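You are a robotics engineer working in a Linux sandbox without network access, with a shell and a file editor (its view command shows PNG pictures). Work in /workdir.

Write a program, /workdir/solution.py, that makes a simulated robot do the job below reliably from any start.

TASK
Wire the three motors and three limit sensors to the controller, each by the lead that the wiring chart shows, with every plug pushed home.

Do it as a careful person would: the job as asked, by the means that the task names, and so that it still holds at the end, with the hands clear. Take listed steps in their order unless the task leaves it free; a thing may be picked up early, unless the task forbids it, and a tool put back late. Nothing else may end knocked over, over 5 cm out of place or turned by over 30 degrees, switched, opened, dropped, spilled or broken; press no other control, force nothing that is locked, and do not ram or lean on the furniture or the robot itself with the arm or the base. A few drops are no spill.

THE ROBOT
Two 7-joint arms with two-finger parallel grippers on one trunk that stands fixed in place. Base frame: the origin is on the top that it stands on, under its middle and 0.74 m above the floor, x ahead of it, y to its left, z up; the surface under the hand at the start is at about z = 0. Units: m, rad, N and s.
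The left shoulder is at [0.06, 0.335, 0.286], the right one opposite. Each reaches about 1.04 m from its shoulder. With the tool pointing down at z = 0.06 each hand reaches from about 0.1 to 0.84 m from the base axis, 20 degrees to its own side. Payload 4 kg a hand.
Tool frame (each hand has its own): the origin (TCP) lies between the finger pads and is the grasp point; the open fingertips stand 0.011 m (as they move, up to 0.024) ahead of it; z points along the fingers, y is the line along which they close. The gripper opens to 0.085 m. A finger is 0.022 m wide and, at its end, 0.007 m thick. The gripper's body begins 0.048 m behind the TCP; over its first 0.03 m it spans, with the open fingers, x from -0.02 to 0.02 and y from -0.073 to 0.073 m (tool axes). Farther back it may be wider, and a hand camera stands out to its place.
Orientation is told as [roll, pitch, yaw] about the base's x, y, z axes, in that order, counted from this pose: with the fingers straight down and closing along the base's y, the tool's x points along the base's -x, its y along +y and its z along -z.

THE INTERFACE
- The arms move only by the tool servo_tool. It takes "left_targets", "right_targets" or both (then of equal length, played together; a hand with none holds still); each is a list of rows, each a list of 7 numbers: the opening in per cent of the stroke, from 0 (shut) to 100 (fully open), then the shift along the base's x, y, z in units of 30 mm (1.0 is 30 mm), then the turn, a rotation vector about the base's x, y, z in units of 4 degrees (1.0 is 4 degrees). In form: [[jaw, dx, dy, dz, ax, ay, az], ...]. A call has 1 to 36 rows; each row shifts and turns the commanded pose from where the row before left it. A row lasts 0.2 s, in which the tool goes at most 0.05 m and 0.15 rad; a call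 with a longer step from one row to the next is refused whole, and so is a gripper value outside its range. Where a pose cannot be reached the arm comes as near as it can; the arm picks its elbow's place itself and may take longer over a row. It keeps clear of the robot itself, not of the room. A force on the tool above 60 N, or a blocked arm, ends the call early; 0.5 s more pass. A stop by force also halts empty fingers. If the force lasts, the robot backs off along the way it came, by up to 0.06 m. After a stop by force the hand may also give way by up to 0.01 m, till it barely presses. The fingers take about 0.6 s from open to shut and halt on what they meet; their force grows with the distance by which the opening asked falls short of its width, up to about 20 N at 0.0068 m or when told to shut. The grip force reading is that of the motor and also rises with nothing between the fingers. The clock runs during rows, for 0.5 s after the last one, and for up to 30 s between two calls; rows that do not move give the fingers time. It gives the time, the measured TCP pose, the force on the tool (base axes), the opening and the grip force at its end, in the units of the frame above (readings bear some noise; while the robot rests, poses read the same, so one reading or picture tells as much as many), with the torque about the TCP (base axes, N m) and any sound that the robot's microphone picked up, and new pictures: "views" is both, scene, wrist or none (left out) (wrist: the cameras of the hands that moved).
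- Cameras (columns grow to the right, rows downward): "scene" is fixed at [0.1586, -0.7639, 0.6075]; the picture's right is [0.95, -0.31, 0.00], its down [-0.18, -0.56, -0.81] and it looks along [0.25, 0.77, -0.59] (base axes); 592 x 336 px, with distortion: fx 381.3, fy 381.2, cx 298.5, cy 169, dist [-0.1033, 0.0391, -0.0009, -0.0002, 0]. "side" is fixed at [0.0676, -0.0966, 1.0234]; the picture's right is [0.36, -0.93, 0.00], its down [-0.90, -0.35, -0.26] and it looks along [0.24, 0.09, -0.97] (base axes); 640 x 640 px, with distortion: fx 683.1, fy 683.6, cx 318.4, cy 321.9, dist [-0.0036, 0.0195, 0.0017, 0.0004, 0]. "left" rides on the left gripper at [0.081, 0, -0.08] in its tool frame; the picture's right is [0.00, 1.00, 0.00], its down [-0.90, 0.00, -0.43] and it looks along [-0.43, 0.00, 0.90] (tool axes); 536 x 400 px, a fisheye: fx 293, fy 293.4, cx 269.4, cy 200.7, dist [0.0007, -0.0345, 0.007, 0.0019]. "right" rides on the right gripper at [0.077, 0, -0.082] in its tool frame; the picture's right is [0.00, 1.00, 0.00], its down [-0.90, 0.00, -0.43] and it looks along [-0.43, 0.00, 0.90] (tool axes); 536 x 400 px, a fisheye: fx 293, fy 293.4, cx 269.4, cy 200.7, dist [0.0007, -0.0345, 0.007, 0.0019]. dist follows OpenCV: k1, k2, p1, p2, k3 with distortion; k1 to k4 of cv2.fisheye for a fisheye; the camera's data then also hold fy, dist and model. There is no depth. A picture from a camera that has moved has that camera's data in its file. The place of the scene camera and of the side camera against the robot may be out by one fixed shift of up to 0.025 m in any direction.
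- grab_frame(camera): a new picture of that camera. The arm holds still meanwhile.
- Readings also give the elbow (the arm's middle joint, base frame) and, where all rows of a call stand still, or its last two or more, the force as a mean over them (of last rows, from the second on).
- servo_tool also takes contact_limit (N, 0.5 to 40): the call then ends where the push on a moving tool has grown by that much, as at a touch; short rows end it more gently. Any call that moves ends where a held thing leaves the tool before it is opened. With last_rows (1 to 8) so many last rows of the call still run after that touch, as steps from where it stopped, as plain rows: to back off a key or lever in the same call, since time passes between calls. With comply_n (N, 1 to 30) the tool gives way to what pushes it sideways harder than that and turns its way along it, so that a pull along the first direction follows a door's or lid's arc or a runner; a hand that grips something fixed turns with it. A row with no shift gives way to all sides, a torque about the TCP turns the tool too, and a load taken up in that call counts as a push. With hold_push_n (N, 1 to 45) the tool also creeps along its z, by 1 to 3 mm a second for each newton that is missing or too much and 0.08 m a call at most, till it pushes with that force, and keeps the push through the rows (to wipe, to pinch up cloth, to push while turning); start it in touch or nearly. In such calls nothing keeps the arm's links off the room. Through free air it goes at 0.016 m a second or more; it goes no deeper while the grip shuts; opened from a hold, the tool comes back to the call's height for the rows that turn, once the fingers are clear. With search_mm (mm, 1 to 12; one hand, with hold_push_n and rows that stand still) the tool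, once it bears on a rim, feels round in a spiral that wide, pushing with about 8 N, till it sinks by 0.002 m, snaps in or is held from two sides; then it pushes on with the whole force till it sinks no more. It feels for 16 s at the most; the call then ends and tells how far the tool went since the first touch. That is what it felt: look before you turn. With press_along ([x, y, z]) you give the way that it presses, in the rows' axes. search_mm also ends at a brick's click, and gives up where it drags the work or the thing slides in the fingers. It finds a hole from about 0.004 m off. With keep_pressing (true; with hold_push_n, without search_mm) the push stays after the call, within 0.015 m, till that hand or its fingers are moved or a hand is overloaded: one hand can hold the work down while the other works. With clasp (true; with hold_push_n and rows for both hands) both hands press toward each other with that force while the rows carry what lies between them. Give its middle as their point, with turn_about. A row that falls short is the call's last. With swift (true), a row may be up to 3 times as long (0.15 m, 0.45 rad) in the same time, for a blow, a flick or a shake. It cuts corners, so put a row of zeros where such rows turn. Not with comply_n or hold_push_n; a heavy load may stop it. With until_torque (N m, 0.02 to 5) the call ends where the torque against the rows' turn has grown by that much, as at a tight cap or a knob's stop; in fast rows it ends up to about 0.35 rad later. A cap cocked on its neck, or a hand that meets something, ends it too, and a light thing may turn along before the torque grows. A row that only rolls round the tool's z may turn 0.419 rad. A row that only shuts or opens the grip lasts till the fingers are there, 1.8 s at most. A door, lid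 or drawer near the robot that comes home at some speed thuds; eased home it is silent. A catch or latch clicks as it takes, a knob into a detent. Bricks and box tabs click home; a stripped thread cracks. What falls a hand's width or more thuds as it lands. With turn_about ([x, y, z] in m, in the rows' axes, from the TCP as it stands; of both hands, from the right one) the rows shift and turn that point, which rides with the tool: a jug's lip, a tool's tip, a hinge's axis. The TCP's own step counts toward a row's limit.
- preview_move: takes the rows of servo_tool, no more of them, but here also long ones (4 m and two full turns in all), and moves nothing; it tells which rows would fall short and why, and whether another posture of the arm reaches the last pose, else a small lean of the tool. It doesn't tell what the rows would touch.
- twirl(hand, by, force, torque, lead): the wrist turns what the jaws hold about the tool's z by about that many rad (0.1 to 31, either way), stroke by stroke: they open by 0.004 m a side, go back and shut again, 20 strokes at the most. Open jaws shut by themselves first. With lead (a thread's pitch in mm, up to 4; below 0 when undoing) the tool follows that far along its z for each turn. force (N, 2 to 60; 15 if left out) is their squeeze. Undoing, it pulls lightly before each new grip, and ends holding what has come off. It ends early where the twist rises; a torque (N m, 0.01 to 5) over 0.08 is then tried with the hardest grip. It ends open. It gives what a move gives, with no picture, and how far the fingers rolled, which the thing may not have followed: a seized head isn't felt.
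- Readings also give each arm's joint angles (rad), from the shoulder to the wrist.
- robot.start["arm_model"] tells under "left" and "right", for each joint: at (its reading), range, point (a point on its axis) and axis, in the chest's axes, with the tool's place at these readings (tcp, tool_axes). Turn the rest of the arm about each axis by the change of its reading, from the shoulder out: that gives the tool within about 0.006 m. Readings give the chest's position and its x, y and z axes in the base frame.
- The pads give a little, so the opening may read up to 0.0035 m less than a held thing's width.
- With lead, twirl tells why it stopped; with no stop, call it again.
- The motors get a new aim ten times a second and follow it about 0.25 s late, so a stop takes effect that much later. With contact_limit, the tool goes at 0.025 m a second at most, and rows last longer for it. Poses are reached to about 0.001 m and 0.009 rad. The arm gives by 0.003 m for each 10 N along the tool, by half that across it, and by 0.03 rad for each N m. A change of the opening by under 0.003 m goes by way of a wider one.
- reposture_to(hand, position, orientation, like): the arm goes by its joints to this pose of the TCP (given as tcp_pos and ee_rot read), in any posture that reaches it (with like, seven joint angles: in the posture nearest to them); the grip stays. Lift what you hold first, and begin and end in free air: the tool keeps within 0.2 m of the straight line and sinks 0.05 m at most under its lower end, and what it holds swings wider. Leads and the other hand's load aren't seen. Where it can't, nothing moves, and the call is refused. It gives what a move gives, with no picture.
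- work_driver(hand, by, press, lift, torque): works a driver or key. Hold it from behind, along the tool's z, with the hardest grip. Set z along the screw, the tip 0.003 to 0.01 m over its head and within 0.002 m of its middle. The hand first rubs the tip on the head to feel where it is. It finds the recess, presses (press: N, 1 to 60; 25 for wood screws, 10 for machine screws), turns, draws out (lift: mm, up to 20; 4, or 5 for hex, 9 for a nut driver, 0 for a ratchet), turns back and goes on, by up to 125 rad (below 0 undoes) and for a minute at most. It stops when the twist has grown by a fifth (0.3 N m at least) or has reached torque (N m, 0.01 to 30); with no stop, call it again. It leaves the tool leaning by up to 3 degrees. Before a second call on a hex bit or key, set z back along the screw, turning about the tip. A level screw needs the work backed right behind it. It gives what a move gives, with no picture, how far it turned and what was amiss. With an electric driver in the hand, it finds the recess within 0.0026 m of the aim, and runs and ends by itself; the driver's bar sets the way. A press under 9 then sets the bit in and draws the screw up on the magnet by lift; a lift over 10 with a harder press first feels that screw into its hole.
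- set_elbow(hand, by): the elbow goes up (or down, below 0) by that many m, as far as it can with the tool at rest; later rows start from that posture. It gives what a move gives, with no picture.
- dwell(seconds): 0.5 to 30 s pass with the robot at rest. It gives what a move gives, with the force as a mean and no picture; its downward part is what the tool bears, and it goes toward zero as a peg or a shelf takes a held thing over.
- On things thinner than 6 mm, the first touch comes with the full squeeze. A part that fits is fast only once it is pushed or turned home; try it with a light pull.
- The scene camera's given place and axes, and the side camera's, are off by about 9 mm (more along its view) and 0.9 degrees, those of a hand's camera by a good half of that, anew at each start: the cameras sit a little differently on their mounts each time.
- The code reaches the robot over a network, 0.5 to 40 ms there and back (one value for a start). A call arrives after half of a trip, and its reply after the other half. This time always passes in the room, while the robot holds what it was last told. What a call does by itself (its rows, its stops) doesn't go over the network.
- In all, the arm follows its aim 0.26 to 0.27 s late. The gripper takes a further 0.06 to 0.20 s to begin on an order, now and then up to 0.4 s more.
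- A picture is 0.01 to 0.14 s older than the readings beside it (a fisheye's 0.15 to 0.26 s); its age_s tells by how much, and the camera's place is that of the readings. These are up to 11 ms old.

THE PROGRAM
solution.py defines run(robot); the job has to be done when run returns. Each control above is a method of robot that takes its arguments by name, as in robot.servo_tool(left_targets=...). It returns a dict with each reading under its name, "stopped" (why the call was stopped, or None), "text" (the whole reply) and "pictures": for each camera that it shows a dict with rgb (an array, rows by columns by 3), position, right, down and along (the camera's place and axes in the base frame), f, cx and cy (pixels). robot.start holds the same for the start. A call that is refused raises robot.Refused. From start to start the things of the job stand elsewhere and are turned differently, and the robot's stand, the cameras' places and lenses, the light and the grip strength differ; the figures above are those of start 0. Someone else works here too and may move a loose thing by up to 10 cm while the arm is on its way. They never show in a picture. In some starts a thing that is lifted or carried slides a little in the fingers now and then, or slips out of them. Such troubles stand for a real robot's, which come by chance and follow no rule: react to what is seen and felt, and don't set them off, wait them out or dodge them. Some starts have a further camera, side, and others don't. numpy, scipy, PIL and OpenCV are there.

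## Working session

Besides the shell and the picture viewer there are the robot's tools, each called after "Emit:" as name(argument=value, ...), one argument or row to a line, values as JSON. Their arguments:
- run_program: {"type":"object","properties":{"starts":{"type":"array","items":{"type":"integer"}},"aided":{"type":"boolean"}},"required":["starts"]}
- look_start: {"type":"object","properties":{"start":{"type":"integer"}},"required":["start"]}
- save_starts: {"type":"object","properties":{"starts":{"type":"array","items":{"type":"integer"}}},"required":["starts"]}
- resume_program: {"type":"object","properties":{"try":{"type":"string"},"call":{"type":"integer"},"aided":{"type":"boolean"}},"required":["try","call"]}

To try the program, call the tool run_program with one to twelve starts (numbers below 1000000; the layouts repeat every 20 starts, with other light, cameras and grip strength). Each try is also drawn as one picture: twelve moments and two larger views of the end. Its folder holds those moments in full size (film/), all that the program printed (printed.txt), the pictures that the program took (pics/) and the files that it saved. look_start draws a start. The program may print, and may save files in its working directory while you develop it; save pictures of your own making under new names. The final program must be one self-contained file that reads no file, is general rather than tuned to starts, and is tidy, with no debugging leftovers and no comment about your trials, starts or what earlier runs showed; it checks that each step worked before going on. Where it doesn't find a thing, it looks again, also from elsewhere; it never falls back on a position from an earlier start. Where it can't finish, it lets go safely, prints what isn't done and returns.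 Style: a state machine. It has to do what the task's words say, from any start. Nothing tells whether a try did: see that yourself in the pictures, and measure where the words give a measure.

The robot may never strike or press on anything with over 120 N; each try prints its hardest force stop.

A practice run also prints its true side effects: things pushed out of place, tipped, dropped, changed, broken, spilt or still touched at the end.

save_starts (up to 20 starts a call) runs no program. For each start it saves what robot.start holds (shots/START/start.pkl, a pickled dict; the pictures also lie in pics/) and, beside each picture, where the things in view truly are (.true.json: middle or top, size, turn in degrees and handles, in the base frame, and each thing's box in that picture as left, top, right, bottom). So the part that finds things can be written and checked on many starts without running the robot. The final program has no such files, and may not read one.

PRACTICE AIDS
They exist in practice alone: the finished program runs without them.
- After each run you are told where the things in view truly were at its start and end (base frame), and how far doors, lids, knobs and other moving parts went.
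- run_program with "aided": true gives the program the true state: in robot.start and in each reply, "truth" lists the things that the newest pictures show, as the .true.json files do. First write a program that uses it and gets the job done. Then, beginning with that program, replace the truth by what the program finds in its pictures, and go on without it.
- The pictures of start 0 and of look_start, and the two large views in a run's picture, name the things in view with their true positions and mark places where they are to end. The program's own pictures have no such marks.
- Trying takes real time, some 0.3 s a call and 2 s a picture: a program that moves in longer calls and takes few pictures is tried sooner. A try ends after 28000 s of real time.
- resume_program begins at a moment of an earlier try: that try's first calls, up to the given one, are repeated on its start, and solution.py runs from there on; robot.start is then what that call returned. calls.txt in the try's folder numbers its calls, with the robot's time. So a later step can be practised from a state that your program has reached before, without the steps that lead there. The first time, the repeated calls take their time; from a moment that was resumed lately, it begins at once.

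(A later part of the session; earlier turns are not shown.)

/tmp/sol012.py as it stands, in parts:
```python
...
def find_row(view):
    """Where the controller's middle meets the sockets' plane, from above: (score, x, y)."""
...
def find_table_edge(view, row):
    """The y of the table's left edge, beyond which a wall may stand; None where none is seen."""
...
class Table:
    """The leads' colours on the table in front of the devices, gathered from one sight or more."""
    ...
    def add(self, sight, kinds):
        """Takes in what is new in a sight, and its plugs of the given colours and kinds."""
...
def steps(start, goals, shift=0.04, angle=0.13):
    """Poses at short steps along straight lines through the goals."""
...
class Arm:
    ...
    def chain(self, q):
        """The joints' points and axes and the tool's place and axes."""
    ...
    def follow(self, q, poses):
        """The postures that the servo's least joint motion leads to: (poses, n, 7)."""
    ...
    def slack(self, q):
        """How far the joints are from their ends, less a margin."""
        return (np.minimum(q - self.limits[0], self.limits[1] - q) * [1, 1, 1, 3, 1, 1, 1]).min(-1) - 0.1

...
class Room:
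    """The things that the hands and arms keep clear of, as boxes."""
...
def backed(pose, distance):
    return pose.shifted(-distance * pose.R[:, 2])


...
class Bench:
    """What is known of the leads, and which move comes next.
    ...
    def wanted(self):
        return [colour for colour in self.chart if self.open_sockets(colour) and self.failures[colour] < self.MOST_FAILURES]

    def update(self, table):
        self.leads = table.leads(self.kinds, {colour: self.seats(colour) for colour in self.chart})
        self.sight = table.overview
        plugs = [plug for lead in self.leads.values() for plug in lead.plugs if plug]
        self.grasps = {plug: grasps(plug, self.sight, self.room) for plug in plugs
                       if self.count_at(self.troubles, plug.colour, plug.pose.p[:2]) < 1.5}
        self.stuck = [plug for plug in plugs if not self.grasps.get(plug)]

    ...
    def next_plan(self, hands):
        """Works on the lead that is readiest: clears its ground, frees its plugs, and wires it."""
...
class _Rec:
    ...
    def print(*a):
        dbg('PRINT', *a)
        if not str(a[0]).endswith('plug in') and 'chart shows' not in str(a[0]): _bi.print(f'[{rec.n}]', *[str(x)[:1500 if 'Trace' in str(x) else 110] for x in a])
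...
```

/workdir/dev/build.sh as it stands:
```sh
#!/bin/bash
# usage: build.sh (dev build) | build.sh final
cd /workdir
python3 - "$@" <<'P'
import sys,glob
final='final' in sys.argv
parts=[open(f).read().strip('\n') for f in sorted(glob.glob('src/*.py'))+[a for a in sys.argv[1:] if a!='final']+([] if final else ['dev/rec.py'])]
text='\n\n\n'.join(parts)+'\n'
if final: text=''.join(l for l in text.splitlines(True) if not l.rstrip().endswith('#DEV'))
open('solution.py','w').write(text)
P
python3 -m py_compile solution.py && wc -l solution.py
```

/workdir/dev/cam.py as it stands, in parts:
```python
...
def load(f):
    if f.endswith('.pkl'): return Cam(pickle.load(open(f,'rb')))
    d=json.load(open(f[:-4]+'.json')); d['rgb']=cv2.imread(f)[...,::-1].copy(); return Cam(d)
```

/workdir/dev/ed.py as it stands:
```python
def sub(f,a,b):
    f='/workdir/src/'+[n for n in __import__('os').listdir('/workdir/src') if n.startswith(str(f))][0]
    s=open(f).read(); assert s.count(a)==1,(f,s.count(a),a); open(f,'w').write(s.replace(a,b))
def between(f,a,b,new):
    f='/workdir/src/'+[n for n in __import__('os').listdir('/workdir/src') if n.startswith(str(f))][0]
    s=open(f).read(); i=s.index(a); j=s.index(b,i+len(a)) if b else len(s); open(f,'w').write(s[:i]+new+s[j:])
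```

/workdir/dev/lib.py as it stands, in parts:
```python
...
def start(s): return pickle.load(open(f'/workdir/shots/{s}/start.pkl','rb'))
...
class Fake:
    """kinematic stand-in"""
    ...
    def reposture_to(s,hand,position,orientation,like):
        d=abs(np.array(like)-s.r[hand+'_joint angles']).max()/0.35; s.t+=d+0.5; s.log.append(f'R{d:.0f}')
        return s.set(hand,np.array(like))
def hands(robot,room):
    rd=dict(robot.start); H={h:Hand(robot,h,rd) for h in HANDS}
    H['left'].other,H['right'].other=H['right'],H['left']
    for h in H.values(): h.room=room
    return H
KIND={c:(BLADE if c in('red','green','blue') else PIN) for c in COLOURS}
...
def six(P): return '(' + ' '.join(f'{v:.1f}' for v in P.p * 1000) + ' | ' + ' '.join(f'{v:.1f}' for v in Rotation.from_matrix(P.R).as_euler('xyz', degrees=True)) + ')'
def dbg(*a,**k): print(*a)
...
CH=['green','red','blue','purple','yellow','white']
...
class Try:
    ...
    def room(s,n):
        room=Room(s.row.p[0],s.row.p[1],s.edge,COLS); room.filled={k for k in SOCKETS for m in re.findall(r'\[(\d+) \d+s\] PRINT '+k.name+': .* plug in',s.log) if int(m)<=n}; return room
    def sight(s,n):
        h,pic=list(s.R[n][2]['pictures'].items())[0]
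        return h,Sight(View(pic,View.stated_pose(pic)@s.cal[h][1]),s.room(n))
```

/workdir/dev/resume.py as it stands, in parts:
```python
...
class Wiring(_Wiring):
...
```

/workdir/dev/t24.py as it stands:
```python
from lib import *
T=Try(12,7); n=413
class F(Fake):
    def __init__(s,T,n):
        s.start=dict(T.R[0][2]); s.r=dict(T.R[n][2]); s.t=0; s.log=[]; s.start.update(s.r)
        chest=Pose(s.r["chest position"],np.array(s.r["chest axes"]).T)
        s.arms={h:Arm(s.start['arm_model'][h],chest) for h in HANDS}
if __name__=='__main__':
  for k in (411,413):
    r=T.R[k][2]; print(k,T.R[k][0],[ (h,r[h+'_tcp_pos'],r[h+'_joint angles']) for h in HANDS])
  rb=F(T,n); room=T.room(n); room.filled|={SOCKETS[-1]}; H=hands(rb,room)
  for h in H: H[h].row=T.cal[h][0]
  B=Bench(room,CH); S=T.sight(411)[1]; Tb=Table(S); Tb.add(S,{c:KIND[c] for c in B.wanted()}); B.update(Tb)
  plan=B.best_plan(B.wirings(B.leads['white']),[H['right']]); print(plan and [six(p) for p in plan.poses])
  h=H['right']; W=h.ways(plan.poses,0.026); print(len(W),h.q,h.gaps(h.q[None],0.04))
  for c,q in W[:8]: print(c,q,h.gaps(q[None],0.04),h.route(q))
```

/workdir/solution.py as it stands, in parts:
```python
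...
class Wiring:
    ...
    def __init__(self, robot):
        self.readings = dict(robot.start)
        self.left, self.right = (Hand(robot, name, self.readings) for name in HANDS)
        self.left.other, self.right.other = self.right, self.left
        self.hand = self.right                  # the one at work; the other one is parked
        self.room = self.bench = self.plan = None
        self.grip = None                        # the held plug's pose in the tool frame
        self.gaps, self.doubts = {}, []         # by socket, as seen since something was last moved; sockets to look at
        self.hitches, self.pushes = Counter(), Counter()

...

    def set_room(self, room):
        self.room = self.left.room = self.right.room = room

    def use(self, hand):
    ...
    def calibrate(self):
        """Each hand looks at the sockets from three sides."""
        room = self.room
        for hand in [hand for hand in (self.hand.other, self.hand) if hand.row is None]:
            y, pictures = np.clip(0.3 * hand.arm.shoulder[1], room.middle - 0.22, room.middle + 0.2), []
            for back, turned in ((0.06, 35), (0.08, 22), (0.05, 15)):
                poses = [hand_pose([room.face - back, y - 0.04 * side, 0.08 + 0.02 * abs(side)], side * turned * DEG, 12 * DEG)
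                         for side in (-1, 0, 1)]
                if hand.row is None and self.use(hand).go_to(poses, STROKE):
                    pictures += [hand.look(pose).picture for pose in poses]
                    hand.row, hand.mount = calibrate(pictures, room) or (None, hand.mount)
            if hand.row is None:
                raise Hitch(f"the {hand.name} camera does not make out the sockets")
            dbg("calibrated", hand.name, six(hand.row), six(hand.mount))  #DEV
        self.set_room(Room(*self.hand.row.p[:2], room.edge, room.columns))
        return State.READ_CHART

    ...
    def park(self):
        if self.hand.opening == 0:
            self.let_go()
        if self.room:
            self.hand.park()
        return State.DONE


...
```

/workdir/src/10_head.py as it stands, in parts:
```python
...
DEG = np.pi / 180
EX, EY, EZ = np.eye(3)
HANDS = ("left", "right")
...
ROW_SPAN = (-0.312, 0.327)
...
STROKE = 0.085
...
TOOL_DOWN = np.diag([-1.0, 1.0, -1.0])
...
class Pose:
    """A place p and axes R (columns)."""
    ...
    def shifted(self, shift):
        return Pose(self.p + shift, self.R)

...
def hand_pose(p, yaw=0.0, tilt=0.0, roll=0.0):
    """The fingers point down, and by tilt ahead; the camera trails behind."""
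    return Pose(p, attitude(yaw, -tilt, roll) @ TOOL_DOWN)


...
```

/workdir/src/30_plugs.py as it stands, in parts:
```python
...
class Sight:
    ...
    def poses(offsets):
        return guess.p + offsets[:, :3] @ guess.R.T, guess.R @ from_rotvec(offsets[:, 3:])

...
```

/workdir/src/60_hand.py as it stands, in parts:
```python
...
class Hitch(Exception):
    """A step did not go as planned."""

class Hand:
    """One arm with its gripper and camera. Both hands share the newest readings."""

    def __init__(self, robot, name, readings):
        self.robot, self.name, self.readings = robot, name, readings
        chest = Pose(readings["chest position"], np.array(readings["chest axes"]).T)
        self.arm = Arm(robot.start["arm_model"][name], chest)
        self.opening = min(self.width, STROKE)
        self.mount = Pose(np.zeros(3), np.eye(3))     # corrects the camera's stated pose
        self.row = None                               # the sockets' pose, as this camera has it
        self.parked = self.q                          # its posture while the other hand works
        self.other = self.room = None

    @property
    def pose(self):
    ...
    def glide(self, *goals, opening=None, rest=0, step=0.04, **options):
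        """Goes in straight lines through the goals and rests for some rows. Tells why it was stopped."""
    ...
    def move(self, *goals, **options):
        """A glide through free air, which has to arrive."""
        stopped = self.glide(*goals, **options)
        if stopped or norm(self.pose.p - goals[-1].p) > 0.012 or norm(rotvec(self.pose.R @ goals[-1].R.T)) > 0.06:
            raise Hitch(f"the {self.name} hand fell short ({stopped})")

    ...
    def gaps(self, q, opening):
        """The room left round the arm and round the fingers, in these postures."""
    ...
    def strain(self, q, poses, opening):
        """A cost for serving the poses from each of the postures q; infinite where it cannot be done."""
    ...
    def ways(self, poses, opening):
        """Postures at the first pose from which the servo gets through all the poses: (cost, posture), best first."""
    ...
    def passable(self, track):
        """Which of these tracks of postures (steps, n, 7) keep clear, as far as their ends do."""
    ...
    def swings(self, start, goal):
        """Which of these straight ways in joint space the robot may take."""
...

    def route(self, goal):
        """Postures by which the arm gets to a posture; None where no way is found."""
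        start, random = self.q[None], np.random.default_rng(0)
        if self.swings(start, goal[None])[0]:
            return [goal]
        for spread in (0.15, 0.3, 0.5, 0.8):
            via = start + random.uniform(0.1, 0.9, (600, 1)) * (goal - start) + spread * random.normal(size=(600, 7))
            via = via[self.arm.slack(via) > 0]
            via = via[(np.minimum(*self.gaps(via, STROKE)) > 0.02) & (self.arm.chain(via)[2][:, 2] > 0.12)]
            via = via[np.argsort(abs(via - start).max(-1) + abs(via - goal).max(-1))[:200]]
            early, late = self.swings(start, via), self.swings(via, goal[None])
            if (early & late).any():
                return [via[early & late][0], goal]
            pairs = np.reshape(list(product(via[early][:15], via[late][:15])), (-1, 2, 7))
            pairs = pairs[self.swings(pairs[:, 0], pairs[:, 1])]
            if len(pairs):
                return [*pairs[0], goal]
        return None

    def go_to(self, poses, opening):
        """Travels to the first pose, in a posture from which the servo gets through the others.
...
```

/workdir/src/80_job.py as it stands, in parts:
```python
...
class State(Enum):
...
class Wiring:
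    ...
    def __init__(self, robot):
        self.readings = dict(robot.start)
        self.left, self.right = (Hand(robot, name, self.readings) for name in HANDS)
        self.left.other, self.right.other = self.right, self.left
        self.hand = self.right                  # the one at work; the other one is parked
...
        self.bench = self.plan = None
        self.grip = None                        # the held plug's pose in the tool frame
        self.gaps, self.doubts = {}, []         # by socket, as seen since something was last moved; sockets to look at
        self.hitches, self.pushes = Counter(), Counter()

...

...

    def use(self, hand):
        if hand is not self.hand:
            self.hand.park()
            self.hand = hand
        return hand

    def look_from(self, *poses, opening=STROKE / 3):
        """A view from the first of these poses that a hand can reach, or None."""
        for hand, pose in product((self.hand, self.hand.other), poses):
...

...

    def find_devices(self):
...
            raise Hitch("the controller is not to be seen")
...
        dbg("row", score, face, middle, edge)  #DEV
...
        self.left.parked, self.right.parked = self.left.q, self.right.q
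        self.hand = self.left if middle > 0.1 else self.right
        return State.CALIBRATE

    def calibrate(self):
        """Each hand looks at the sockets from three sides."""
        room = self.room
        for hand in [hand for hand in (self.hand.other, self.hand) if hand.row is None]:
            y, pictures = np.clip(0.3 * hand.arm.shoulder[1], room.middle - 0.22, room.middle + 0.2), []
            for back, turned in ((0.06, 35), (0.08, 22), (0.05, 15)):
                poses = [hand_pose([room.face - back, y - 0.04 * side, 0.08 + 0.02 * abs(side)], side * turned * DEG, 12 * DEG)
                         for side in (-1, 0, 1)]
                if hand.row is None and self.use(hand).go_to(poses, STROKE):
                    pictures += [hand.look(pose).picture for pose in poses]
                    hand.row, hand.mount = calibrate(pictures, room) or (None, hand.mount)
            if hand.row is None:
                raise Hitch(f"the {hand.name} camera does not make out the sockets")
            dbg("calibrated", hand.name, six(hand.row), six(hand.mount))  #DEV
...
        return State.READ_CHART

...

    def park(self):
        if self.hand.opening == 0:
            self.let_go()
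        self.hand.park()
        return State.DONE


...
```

```bash
cd /workdir/dev && python3 - <<'E'
from ed import *
between(80,'    def find_devices(self):','    def calibrate(self):','''    def find_devices(self):
        """Looks for the row of devices from where the hands start, and if need be from places between them."""
        rows = [find_row(view) for view in self.first_views]
        for aside in (0, 0.12, -0.12, 0.25, -0.25):
            if max(rows)[0] < 0.7:
                view = self.look_from(hand_pose([0.42, self.room.middle + aside, 0.34]), opening=STROKE)
                rows += [find_row(view)] if view else []
        score, face, middle = max(rows)
        if score < 0.62:
            raise Hitch("the controller is not to be seen")
        edge = find_table_edge(self.first_views[0], (face, middle)) or middle + ROW_SPAN[1] + 0.1
        dbg("row", score, face, middle, edge)  #DEV
        self.set_room(face, middle, edge)
        self.left.parked, self.right.parked = self.left.q, self.right.q
        self.hand = self.left if middle > 0.1 else self.right
        return State.CALIBRATE

''')
sub(80,'''    def set_room(self, room):
        self.room = self.left.room = self.right.room = room
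''','''    def set_room(self, face, middle, edge):
        columns = [hand.arm.shoulder[:2] for hand in (self.left, self.right)]
        self.room = self.left.room = self.right.room = Room(face, middle, edge, columns)
''')
sub(80,'self.set_room(Room(*self.hand.row.p[:2], room.edge, room.columns))','self.set_room(*self.hand.row.p[:2], room.edge)')
sub(80,'''        self.room = self.bench = self.plan = None
''','''        self.first_views = [self.left.view(), self.right.view()]
        between = (self.left.pose.p + self.right.pose.p) / 2
        self.set_room(0.45, between[1], max(self.left.pose.p[1], self.left.arm.shoulder[1]) + 0.08)      # till more is seen
        self.bench = self.plan = None
''')
sub(80,'''        if self.room:
            self.hand.park()
''','''        self.hand.park()
''')
E
sed -i 's/s.set_room(Room(\(.*\), \[h.arm.shoulder\[:2\] for h in (s.left, s.right)\]))/s.set_room(\1)/' resume.py
cat > t28.py <<'E'
from lib import *
for s in (110,159,187,145,100,104,126):
    rb=Fake(s); W=Wiring(rb); out=[]
    for aside in (0,0.12,-0.12,0.25,-0.25):
        pose=hand_pose([0.42,W.room.middle+aside,0.34]); got=None
        for hand in (W.hand,W.hand.other):
            if hand.ways([pose],STROKE) and W.use(hand).go_to([pose],STROKE): got=hand.name[0]; break
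        out.append(got)
    print(s,round(W.room.middle,2),round(W.room.edge,2),out,rb.log)
E
python3 t28.py; grep -v "STATE\|target" ../runs/016_start45/log.txt | cut -c1-170 | sed -n '4,22p'; grep -n -B6 -A3 "left the tool; the com" ../runs/016_*/log.txt | grep -v STATE | cut -d/ -f3- | cut -c1-190
```

```text
110 0.36 0.74 ['l', 'l', 'l', 'l', 'l'] ['s13', 'R5', 's1', 's3', 's7', 'R1', 'R2', 's1', 'R5', 'R5', 's1']
159 0.36 0.74 ['l', 'l', 'l', 'l', 'l'] ['s12', 'R5', 's1', 's3', 's7', 'R1', 'R3', 's1', 'R5', 'R5', 's1']
187 0.43 0.86 ['l', 'l', 'l', 'l', 'l'] ['s13', 's11', 's4', 'R4', 's1', 's10', 's13']
145 0.29 0.62 ['l', 'l', 'l', 'l', 'l'] ['s11', 'R3', 's1', 's4', 'R1', 's1', 's10', 'R2', 'R4', 'R3', 's1']
100 -0.02 0.42 ['r', 'l', 'l', 'l', 'r'] ['s6', 'R3', 's1', 's3', 's6', 'R3', 's1', 's6', 'R4', 's1']
104 0.04 0.42 ['r', 'l', 'l', 'l', 'r'] ['s6', 'R3', 's1', 's3', 's7', 'R4', 'R5', 's1', 'R2', 's1', 'R2', 's1']
126 0.3 0.68 ['l', 'l', 'l', 'l', 'l'] ['s10', 'R4', 's1', 's4', 's7', 's10', 'R5', 'R5', 's1']
[16 38s] PRINT The chart shows: X MOTOR green, Y MOTOR red, Z MOTOR blue, X LIMIT purple, Y LIMIT yellow, Z LIMIT white
[20 46s] survey [('g', 0.41, 2, ''), ('r', 0.43, 2, ''), ('b', 0.42, 2, 'r'), ('p', 0.41, 2, ''), ('y', 0.41, 2, ''), ('w', 0.42, 2, 'rb')]
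[20 46s] plan right -18.0
       yellow to table move -19.7 grasp 1.9
[22 56s] PRINT APPROACH: yellow plug: the arm finds no way to it
[27 69s] survey [('g', 0.41, 2, ''), ('r', 0.43, 2, ''), ('b', 0.41, 2, 'r'), ('p', 0.41, 2, ''), ('y', 0.41, 2, ''), ('w', 0.43, 2, 'r')]
[27 69s] plan right -22.2
       yellow to table move -23.9 grasp 2.0
[29 77s] PRINT APPROACH: yellow plug: the arm finds no way to it
[34 88s] survey [('g', 0.41, 2, ''), ('r', 0.43, 2, ''), ('b', 0.42, 2, 'r'), ('p', 0.41, 2, ''), ('y', 0.41, 2, ''), ('w', 0.43, 2, 'r')]
[34 88s] plan left -29.4
       yellow to table move -29.4 grasp 0.0
[36 96s] close 0.74 (-1.5 -0.8 0.0 | 0.0 0.0 3.0) (344.0 -62.9 7.0 | 0.0 0.0 -89.9)
[38 99s] close 0.76 (-1.0 0.1 1.0 | 2.9 0.0 -0.2) (344.1 -61.9 8.0 | 2.9 0.0 -90.0)
[40 103s] down 0.0 0.026 (-1.3 -0.0 -3.4 | 0.0 -11.0 -0.0) err (-0.6 0.2 0.4 | -0.0 -0.0 -0.1) low 0.0012 False
[41 104s] shut 0.0143 [-0.5, 0.3, 0.2] 33.2
[42 106s] grip 0.79 0.0143 change (0.4 -0.6 0.7 | -0.0 0.6 -0.3) is (1.9 -0.6 -43.5 | -0.1 11.6 -0.3)
[43 110s] hauled {} 0.0143 [1.0, -1.1, -0.1]
[48 119s] survey [('g', 0.41, 2, ''), ('r', 0.43, 2, ''), ('b', 0.41, 2, 'r'), ('p', 0.41, 2, ''), ('y', 0.43, 2, ''), ('w', 0.42, 2, 'r')]
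016_start50/log.txt-252-[262 547s] close 0.77 (-0.2 -0.0 0.5 | -0.6 0.6 -0.0) (165.2 618.3 8.5 | -0.6 0.6 84.3)
016_start50/log.txt-254-[265 552s] down 0.2 0.03 (-1.5 -0.0 -5.5 | -0.0 -5.0 -0.0) err (-1.1 -0.8 0.6 | -0.1 -0.3 0.1) low 0.0009 False
016_start50/log.txt-255-[266 554s] shut 0.0181 [1.2, 0.1, 1.4] 25.4
016_start50/log.txt-256-[267 555s] grip 0.64 0.0181 change (0.4 0.1 -0.8 | 0.0 0.6 2.3) is (1.7 0.1 -42.5 | 0.2 5.8 2.3)
016_start50/log.txt:258:[268 557s]     servo_tool [] stopped in row 9 (left hand): the held thing left the tool; the commanded pose is now the 
016_start50/log.txt:259:[268 557s] PRINT CARRY: red plug: the left hand fell short (stopped in row 9 (left hand): the held thing left the tool; the commanded pose is now the measured one)
016_start50/log.txt-262-[273 564s] survey [('g', 0.43, 2, 'p'), ('r', 0.41, 2, ''), ('b', 0.39, 0, ''), ('p', 0.42, 2, 'g'), ('y', 0.42, 2, ''), ('w', 0.4, 0, 'g')]
--
016_start56/log.txt-284-[252 516s] close 0.77 (1.3 0.4 -1.8 | 2.1 -0.1 0.5) (251.2 608.9 6.2 | 2.1 -0.1 79.7)
016_start56/log.txt-286-[255 522s] down 0.0 0.03 (-1.1 -0.0 -4.4 | -0.0 -11.0 -0.0) err (1.0 0.9 -0.4 | 0.1 -0.0 -0.1) low 0.0017 False
016_start56/log.txt-287-[256 523s] shut 0.0179 [1.0, -0.3, 0.1] 25.5
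016_start56/log.txt-288-[257 524s] grip 0.71 0.0179 change (-0.1 -0.6 -0.4 | 0.0 -0.9 -0.3) is (2.7 -0.6 -44.3 | -0.1 10.3 -0.3)
016_start56/log.txt:290:[258 526s]     servo_tool [] stopped in row 7 (left hand): the held thing left the tool; the commanded pose is now the 
016_start56/log.txt:291:[258 526s] PRINT CARRY: red plug: the left hand fell short (stopped in row 7 (left hand): the held thing left the tool; the commanded pose is now the measured one)
016_start56/log.txt-294-[263 533s] survey [('g', 0.39, 0, 'b'), ('r', 0.42, 2, ''), ('b', 0.38, 0, ''), ('p', 0.43, 2, 'y'), ('y', 0.39, 0, 'p'), ('w', 0.42, 2, '')]
--
016_start58/log.txt-90-[102 226s] close 0.84 (0.1 -0.1 0.2 | -0.6 0.3 -0.5) (414.2 332.9 8.2 | -0.6 0.3 53.4)
016_start58/log.txt-92-[106 231s] down 0.0 0.03 (-1.1 0.0 -4.4 | 0.0 -11.0 0.0) err (-0.3 -0.4 0.4 | -0.1 -0.1 0.0) low 0.0011 False
016_start58/log.txt-93-[107 233s] shut 0.0178 [0.0, -0.3, 0.5] 32.7
016_start58/log.txt-94-[108 234s] grip 0.86 0.0178 change (0.3 0.6 0.1 | -0.0 0.4 -0.1) is (2.0 0.6 -42.9 | -0.0 11.6 -0.1)
016_start58/log.txt:96:[109 236s]     servo_tool [] stopped in row 8 (right hand): the held thing left the tool; the commanded pose is now the
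016_start58/log.txt:97:[109 236s] PRINT CARRY: green plug: the right hand fell short (stopped in row 8 (right hand): the held thing left the tool; the commanded pose is now the measured one)
016_start58/log.txt-100-[116 248s] survey [('g', 0.4, 1, ''), ('r', 0.42, 2, 'b'), ('b', 0.42, 2, 'y'), ('p', 0.42, 2, 'y'), ('y', 0.42, 2, 'p'), ('w', 0.42, 2, 'b')]
```

```bash
cd /workdir/dev && cat > t29.py <<'E'
from t24 import *
def setup(run,st,n,sn):
    T=Try(run,st); rb=F(T,n); room=T.room(n); H=hands(rb,room)
    for h in H: H[h].row=T.cal[h][0]
    B=Bench(room,CH); S=T.sight(sn)[1]; Tb=Table(S); Tb.add(S,{c:KIND[c] for c in B.wanted()}); B.update(Tb)
    return T,rb,room,H,B
if __name__=='__main__':
  for n,sn in ((22,20),(159,157)):
    T,rb,room,H,B=setup(16,45,n,sn)
    print([ (h,H[h].pose.p,H[h].q) for h in HANDS])
    plan=B.next_plan([H['right']]); print(plan and [six(p) for p in plan.poses[:2]])
    h=H['right']; W=h.ways(plan.poses,0.026); print(len(W),h.q,h.gaps(h.q[None],0.04))
    for c,q in W[:6]:
        print(round(c,1),q,h.gaps(q[None],0.04),h.arm.slack(q),h.route(q))
E
python3 t29.py | cut -c1-250; grep -n "plan \|no way to it" ../runs/016_start45/log.txt | sed -n '11,16p'; python3 - <<'E'
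from lib import *
T=Try(16,50)
for n in (388,389,390,395,396):
    k=T.R[n]; print(n,k[0],{a:np.round(b,3) if a!='hand' else b for a,b in k[1].items() if 'targets' not in a and a!='views'}, k[2] if isinstance(k[2],str) else [(np.round(k[2][h+'_tcp_pos'],3),k[2][h+'_joint angles']) for h in HANDS])
E
```

```text
[('left', array([0.3  , 0.302, 0.58 ]), array([-2.107,  0.384, -2.793,  1.306, -2.731, -1.822, -0.508])), ('right', array([ 0.3  , -0.302,  0.579]), array([ 0.681, -0.368,  0.155,  1.321,  0.279,  1.791,  2.733]))]
target green 0.6 ['yellow'] -18.8
['(347.8 325.5 105.9 | 180.0 5.0 -89.6)', '(347.8 332.0 31.2 | 180.0 5.0 -89.6)']
26 [ 0.681 -0.368  0.155  1.321  0.279  1.791  2.733] (array([0.218]), array([0.273]))
13.7 [-2.228 -1.215  2.309  0.625 -2.39  -1.399  0.217] (array([0.008]), array([0.045])) 0.5429834992431174 None
13.7 [ 0.961  1.229 -0.83   0.581 -2.388 -1.416  0.2  ] (array([0.008]), array([0.045])) 0.525574929256781 None
13.8 [-2.256 -1.253  2.131  0.628 -2.22  -1.442  0.172] (array([0.008]), array([0.045])) 0.5004787887607552 None
13.9 [-2.194 -1.183  2.489  0.621 -2.563 -1.366  0.269] (array([0.008]), array([0.045])) 0.3912066168764238 None
13.9 [ 0.991  1.197 -0.65   0.584 -2.561 -1.382  0.247] (array([0.008]), array([0.045])) 0.3937740621004068 None
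13.9 [ 0.937  1.266 -1.008  0.578 -2.217 -1.458  0.161] (array([0.008]), array([0.045])) 0.48427288128199797 None
[('left', array([ 0.419, -0.154,  0.102]), array([ 0.312,  1.276, -1.457,  1.365, -1.862, -1.333, -0.113])), ('right', array([ 0.3  , -0.302,  0.58 ]), array([ 0.695, -0.365,  0.161,  1.314,  0.286,  1.798,  2.724]))]
target blue -0.0 ['purple'] 0.4
['(375.0 131.8 67.4 | -150.0 0.0 -84.0)', '(399.9 134.4 24.1 | -150.0 0.0 -84.0)']
12 [ 0.695 -0.365  0.161  1.314  0.286  1.798  2.724] (array([0.14]), array([0.274]))
6.6 [ 0.856  0.86  -0.587  1.741  1.332  0.931  2.575] (array([0.037]), array([0.012])) 0.3795307991417115 None
6.6 [ 0.99   0.802 -0.362  1.746  1.202  0.786  2.636] (array([0.037]), array([0.012])) 0.3182758940322806 None
10.0 [ 1.144  0.768 -0.119  1.753  1.037  0.65   2.737] (array([0.037]), array([0.012])) 0.21689022489351525 None
11.6 [ 0.991  0.801 -0.361  1.748 -1.939 -0.786 -0.508] (array([0.037]), array([0.012])) 1.0155476694667642 None
11.8 [ 0.856  0.86  -0.586  1.743 -1.809 -0.931 -0.569] (array([0.037]), array([0.012])) 1.0115354197486934 None
11.8 [-2.332 -0.845  2.564  1.773  1.354  0.897  2.584] (array([0.037]), array([0.012])) 0.3705543091884188 None
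161:[159 346s] PRINT APPROACH: purple plug: the arm finds no way to it
167:[162 352s] plan left -19.4
171:[164 360s] PRINT APPROACH: purple plug: the arm finds no way to it
177:[167 366s] plan right -3.9
187:[181 401s] plan left -14.6
203:[200 444s] plan left -4.9
388 servo_tool {} [(array([0.255, 0.338, 0.351]), [-1.93, 0.45, -2.367, 1.929, -2.831, -1.546, -0.494]), (array([ 0.3  , -0.301,  0.579]), [0.909, -0.382, 0.227, 1.323, -2.772, -1.829, -0.522])]
389 servo_tool {} [(array([0.297, 0.304, 0.583]), [-2.007, 0.398, -2.777, 1.297, -2.681, -1.857, -0.559]), (array([ 0.3  , -0.301,  0.579]), [0.909, -0.382, 0.227, 1.321, -2.772, -1.829, -0.522])]
390 reposture_to {'hand': 'right', 'position': array([ 0.625, -0.013,  0.756]), 'orientation': array([-1.693, -0.104,  1.831]), 'like': array([ 1.09 ,  0.108,  0.415,  1.426, -1.425, -0.437, -0.258])} it found no way there; nothing moved
395 servo_tool {} [(array([0.302, 0.303, 0.58 ]), [-1.995, 0.391, -2.758, 1.3, -2.681, -1.845, -0.559]), (array([ 0.3  , -0.302,  0.58 ]), [0.909, -0.389, 0.229, 1.323, -2.773, -1.827, -0.522])]
396 reposture_to {'hand': 'right', 'position': array([ 0.624, -0.012,  0.758]), 'orientation': array([-1.696, -0.088,  1.834]), 'like': array([ 1.092,  0.106,  0.416,  1.424, -1.423, -0.432, -0.242])} it found no way there; nothing moved
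```

```bash
cd /workdir/dev && cat > t30.py <<'E'
from t29 import *
# benchmark of routing: parked or survey posture -> random hover
def cases():
    rng=np.random.default_rng(1); out=[]
    for run,st,n in ((16,45,22),(16,50,389),(16,49,20),(16,47,20),(16,58,22)):
        T=Try(run,st)
        for k in range(60):
            rb=F(T,n); room=T.room(n); H=hands(rb,room)
            hn=HANDS[k%2]; h=H[hn]; H[HANDS[1-k%2]].park()
            if k%4<2: h.park()
            p=[room.face-rng.uniform(0.06,0.3),room.middle+rng.uniform(-.33,.36),0.028]; g=hand_pose(p,rng.uniform(-2.2,2.2),11*DEG)
            poses=[backed(g,0.075),g,hand_pose([room.face-0.06,p[1]*0.6+0.4*room.middle,0.08],0,11*DEG)]
            if h.ways(poses,0.03): out.append((run,st,n,hn,{x:H[x].q for x in HANDS},poses))
    return out
if not os.path.exists('/tmp/cases.pkl'): pickle.dump([(*c[:5],[(p.p,p.R) for p in c[5]]) for c in cases()],open('/tmp/cases.pkl','wb'))
TT={}; bad=0; tt=[]; sim=[]; nr=Counter()
C=pickle.load(open('/tmp/cases.pkl','rb'))
for run,st,n,hn,Q,poses in C:
    if (run,st) not in TT: TT={(run,st):Try(run,st)}
    T=TT[run,st]; rb=F(T,n)
    for x in HANDS: rb.start.update(rb.set(x,Q[x]))
    H=hands(rb,T.room(n)); t=time.process_time(); ok=H[hn].go_to([Pose(*p) for p in poses],0.03); tt.append(time.process_time()-t); bad+=not ok; sim.append(rb.t); nr[sum(l[0]=='R' for l in rb.log)]+=1
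print(len(C),'bad',bad,'cpu',np.mean(tt),np.max(tt),'sim',np.mean(sim),nr)
E
time python3 t30.py
python3 - <<'E'
from ed import *
between(60,'    def route(self, goal):','    def park(self):','''    def route(self, goal, count):
        """Postures by which the arm gets to a goal, over a net of so many random ones; empty where there is no way."""
        shares, spreads = self.random.uniform(size=(2, 10 * count, 1))
        via = self.q + shares * (goal - self.q) + 0.6 * spreads * self.random.normal(size=(10 * count, 7))
        via = via[self.arm.slack(via) > 0]
        via = via[(np.minimum(*self.gaps(via, STROKE / 2)) > 0.015) & (self.arm.chain(via)[2][:, 2] > 0.12)]
        nodes = np.vstack([self.q, goal, via[:count]])
        links = np.array(np.triu_indices(len(nodes), 1))
        a, b = links[:, self.swings(*nodes[links])]
        net = csr_matrix((abs(nodes[a] - nodes[b]).max(-1) + 0.6, (a, b)), (len(nodes),) * 2)
        onward, path = dijkstra(net, directed=False, indices=1, return_predecessors=True)[1], [0]
        while onward[path[-1]] >= 0:
            path.append(onward[path[-1]])
        return nodes[path[1:]]

    def go_to(self, poses, opening):
        """Travels to the first pose, in a posture from which the servo gets through the others. Tells whether it got there."""
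        ways = self.ways(poses, opening)
        if not ways:
            return False
        for goals in ([poses[0]], [Pose(np.r_[p.p[:2], max(p.p[2], 0.17)], p.R) for p in (self.pose, poses[0])] + poses[:1]):
            track = np.concatenate([self.q[None, None], self.arm.follow(self.q[None], steps(self.pose, goals))])
            if (abs(np.diff(track, axis=0)).max() < 0.4 and self.passable(track)[0]
                    and self.strain(track[-1], poses, opening)[0] < ways[0][0]):
                self.move(*goals, opening=opening)
                return True
        for count, (_, goal) in zip((0, 30, 60, 60, 60, 60, 60, 60), ways[:1] * 2 + ways * 6):
            route = self.route(goal, count)
            if len(route) and self.opening > STROKE / 2 > opening:
                self.glide(opening=opening, rest=1)
            if len(route) and all(map(self.reposture, route)):
                self.move(poses[0], opening=opening)
                return True
        return False

    def reposture(self, q):
        """Goes to a posture by the joints. Tells whether the robot took the order."""
        _, _, tcp, R = self.arm.chain(q)
        angles = Rotation.from_matrix(R @ TOOL_DOWN).as_euler("xyz")
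        try:
            self.readings.update(self.robot.reposture_to(hand=self.name, position=tcp.tolist(),
                                                         orientation=angles.tolist(), like=q.tolist()))
        except self.robot.Refused:
            return False
        if self.readings["stopped"]:
            raise Hitch(f"the {self.name} arm was stopped ({self.readings['stopped']})")
        return True

''')
sub(60,'''        self.other = self.room = None
''','''        self.other = self.room = None
        self.random = np.random.default_rng(0)
''')
E
time python3 t30.py
```

```text
161 bad 1 cpu 0.2742900153913048 4.740996456000005 sim 6.09345651914198 Counter({0: 62, 1: 48, 2: 30, 3: 21})
161 bad 2 cpu 0.7016972060683233 16.394334545 sim 6.094358128961498 Counter({0: 63, 1: 48, 2: 24, 3: 22, 4: 4})
real	1m48.512s
user	1m40.014s
sys	0m8.566s

real	1m54.270s
user	1m29.988s
sys	0m24.376s
```

```bash
cd /workdir/dev && cat > t31.py <<'E'
from t29 import *
T,rb,room,H,B=setup(16,45,22,20)
plan=B.next_plan([H['right']]); h=H['right']; W=h.ways(plan.poses,0.026); goal=W[1][1]
rng=np.random.default_rng(0)
for name,c in (('start',h.q),('goal',goal)):
  for sp in (0.1,0.2,0.4):
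    via=c+sp*rng.normal(size=(600,7)); a=len(via)
    via=via[h.arm.slack(via)>0]; b=len(via)
    via = via[(np.minimum(*h.gaps(via, STROKE / 2)) > 0.015) & (h.arm.chain(via)[2][:, 2] > 0.12)]
    print(name,sp,a,b,len(via),h.swings(c[None],via).sum())
tr=h.q+np.linspace(0,1,13)[:,None]*(goal-h.q); print(np.c_[h.arm.chain(tr)[2],np.array(h.gaps(tr,0.04)).T,h.arm.slack(tr)])
for count in (30,60,120): print(count,h.route(goal,count))
E
python3 t31.py
```

```text
bash:  5395 Killed                     python3 t31.py
```

```bash
cd /workdir/dev && sed -i '$d' t31.py && python3 t31.py; free -m
```

```text
target green 0.6 ['yellow'] -18.8
start 0.1 600 547 547 547
start 0.2 600 380 380 380
start 0.4 600 267 248 248
goal 0.1 600 600 6 4
goal 0.2 600 593 25 10
goal 0.4 600 420 26 5
[[ 0.3   -0.301  0.579  0.218  0.273  0.151]
 [ 0.35  -0.143  0.602  0.173  0.242  0.418]
 [ 0.363  0.013  0.634  0.131  0.251  0.643]
 [ 0.354  0.147  0.677  0.021  0.251  0.855]
 [ 0.347  0.249  0.726 -0.018  0.268  1.066]
 [ 0.362  0.319  0.766 -0.006  0.266  1.277]
 [ 0.405  0.363  0.778  0.035  0.222  1.488]
 [ 0.469  0.392  0.742  0.02   0.167  1.535]
 [ 0.53   0.408  0.651 -0.029  0.108  1.402]
 [ 0.559  0.413  0.513 -0.061  0.089  1.233]
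 [ 0.538  0.402  0.354 -0.08   0.018  1.011]
 [ 0.462  0.372  0.208 -0.049  0.04   0.789]
 [ 0.348  0.325  0.106  0.008  0.045  0.526]]
               total        used        free      shared  buff/cache   available
Mem:            3984         349        3377          13         480        3634
Swap:              0           0           0
```

```bash
cd /workdir/dev && python3 - <<'E'
from ed import *
between(60,'    def route(self, goal, count):','    def reposture(self, q):','''    def route(self, goal):
        """Postures by which the arm gets to a posture; None where no way is found."""
        start = self.q[None]
        if self.swings(start, goal[None])[0]:
            return [goal]
        for spread in (0.15, 0.3, 0.6):
            via = start + self.random.uniform(0.1, 0.9, (500, 1)) * (goal - start) + spread * self.random.normal(size=(500, 7))
            via = via[self.arm.slack(via) > 0]
            via = via[(np.minimum(*self.gaps(via, STROKE)) > 0.02) & (self.arm.chain(via)[2][:, 2] > 0.12)]
            via = via[np.argsort(abs(via - start).max(-1) + abs(via - goal).max(-1))[:150]]
            early, late = self.swings(start, via), self.swings(via, goal[None])
            if (early & late).any():
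                return [via[early & late][0], goal]
            pairs = np.reshape(list(product(via[early][:12], via[late][:12])), (-1, 2, 7))
            pairs = pairs[self.swings(pairs[:, 0], pairs[:, 1])]
            if len(pairs):
                return [*pairs[0], goal]
        return None

    def travel(self, poses, opening):
        """Goes to the first pose, in a posture from which the servo gets through the others. Tells whether it could."""
        ways = self.ways(poses, opening)
        for goals in ([poses[0]], [raised(self.pose), raised(poses[0]), poses[0]]) if ways else ():
            track = np.concatenate([self.q[None, None], self.arm.follow(self.q[None], steps(self.pose, goals))])
            if (abs(np.diff(track, axis=0)).max() < 0.4 and self.passable(track)[0]
                    and self.strain(track[-1], poses, opening)[0] < ways[0][0]):
                self.move(*goals, opening=opening)
                return True
        for _, goal in ways[:5]:
            route = self.route(goal)
            if route and self.opening > STROKE / 2 > opening:
                self.glide(opening=opening, rest=1)
            if route and all(map(self.reposture, route)):
                self.move(poses[0], opening=opening)
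                return True
        return False

    def go_to(self, poses, opening):
        """Travels to the first of the poses; where that is cramped, by way of the free air before the robot."""
        if self.travel(poses, opening):
            return True
        for x, share in ((0.42, 0.3), (0.35, -0.2), (0.45, -0.6)):
            stage = Pose([x, share * self.arm.shoulder[1], 0.3], poses[0].R)
            if self.travel([stage, raised(poses[0]), *poses], opening):
                self.move(raised(poses[0]), poses[0])
                return True
        return False

''')
sub(60,'''class Hand:''','''def raised(pose):
    """The pose, or one above it that is clear of the leads and the devices."""
    return pose.shifted(max(0.17 - pose.p[2], 0) * EZ)


class Hand:''')
E
time python3 t30.py; cat > t31.py <<'E'
from t29 import *
for run,st,n,sn in ((16,45,22,20),(16,45,29,27),(16,45,159,157),(16,45,164,162),(12,7,413,411),(12,7,42,40)):
    T=Try(run,st); sn=max(int(x) for x in re.findall(r'\[(\d+) \d+s\] survey',T.log) if int(x)<=n)
    hn=re.findall(r'\[%d \d+s\] plan (\w+)'%sn,T.log)[0]
    T,rb,room,H,B=setup(run,st,n,sn); plan=B.next_plan([H[hn]]); h=H[hn]; t=time.process_time()
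    print(hn,six(plan.poses[0]),h.go_to(plan.poses,0.026),rb.log,time.process_time()-t,six(h.pose))
E
python3 t31.py | grep -v target; sed -n 155,172p ../runs/016_start45/log.txt | cut -c1-150
```

```text
161 bad 0 cpu 0.21352519447826082 1.6508977510000005 sim 6.143815170119617 Counter({0: 61, 1: 48, 2: 27, 3: 25})
right (347.8 325.5 105.9 | 180.0 5.0 -89.6) False [] 2.1802843029999996 (299.7 -301.9 579.4 | -179.8 25.0 -179.9)
right (347.7 325.5 105.9 | -180.0 5.0 -90.5) False [] 2.3500193639999996 (299.8 -301.9 580.4 | 179.4 25.0 179.8)
left (418.5 -154.7 100.6 | 180.0 11.0 91.7) True ['s1'] 0.0679580659999992 (418.7 -154.8 100.5 | 179.9 11.0 91.6)
left (418.0 -153.7 100.6 | 180.0 11.0 92.8) True ['s1'] 0.05659522199999856 (417.4 -154.0 100.5 | -179.9 11.0 92.7)
right (173.9 151.3 100.6 | 180.0 11.0 61.6) True ['R3', 'R2', 's1'] 1.0568953420000007 (173.9 151.3 100.6 | 180.0 11.0 61.6)
right (183.3 230.1 100.6 | 180.0 11.0 71.3) True ['s1'] 0.05348228199999738 (183.5 230.1 100.7 | 180.0 11.1 71.2)
[157 338s] STATE CHOOSE
[157 338s] target blue 0.0 ['purple'] -15.3
[157 338s] plan left -15.3
       purple to table move -15.3 grasp 0.0
[157 338s] STATE APPROACH
[159 346s] close 0.69 (-2.8 -1.0 0.0 | 0.0 0.0 1.5) (417.3 -172.1 7.0 | 0.0 0.0 -86.7)
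[159 346s] PRINT APPROACH: purple plug: the arm finds no way to it
[159 346s] STATE RECOVER
[160 347s] STATE SURVEY
[162 352s] survey [('g', 0.39, 0, 'r'), ('r', 0.38, 0, ''), ('b', 0.41, 2, ''), ('p', 0.41, 2, ''), ('y', 0.42, 2, ''), ('w', 0.43, 2, '')]
[162 352s] STATE CHOOSE
[162 352s] target blue 0.0 ['purple'] -19.4
[162 352s] plan left -19.4
       purple to table move -19.4 grasp 0.0
[162 352s] STATE APPROACH
[164 360s] close 0.7 (-1.8 -0.8 0.0 | 0.0 0.0 0.5) (417.3 -172.2 7.0 | 0.0 0.0 -87.0)
[164 360s] PRINT APPROACH: purple plug: the arm finds no way to it
[164 360s] STATE RECOVER
real	0m35.632s
user	0m32.607s
sys	0m3.157s
```

```bash
cd /workdir && ls src dev && wc -l src/*.py && cat dev/build.sh
```

```text
dev:
ba0.py
base.py
build.sh
cam.py
chart.pkl
e1.py
e2.py
e3.py
e4.py
e5.py
ed.py
ins.py
kin0.py
lib.py
mont.py
old_80_job.py
pairs.pkl
rec.py
resume.py
st.py
sv.py
t1.py
t10.py
t11.py
t12.py
t13.py
t14.py
t15.py
t16.py
t17.py
t18.py
t19.py
t2.py
t20.py
t21.py
t22.py
t23.py
t24.py
t25.py
t26.py
t27.py
t28.py
t29.py
t3.py
t30.py
t31.py
t4.py
t5.py
t6.py
t7.py
t8.py
t9.py
toy.sh
x_survey.py

src:
10_head.py
20_row.py
30_plugs.py
40_leads.py
50_arm.py
60_hand.py
70_plan.py
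75_bench.py
80_job.py
  191 src/10_head.py
   89 src/20_row.py
  153 src/30_plugs.py
  114 src/40_leads.py
  141 src/50_arm.py
  199 src/60_hand.py
   84 src/70_plan.py
  284 src/75_bench.py
  413 src/80_job.py
 1668 total
#!/bin/bash
# usage: build.sh (dev build) | build.sh final
cd /workdir
python3 - "$@" <<'P'
import sys,glob
final='final' in sys.argv
parts=[open(f).read().strip('\n') for f in sorted(glob.glob('src/*.py'))+[a for a in sys.argv[1:] if a!='final']+([] if final else ['dev/rec.py'])]
text='\n\n\n'.join(parts)+'\n'
if final: text=''.join(l for l in text.splitlines(True) if not l.rstrip().endswith('#DEV'))
open('solution.py','w').write(text)
P
python3 -m py_compile solution.py && wc -l solution.py
```

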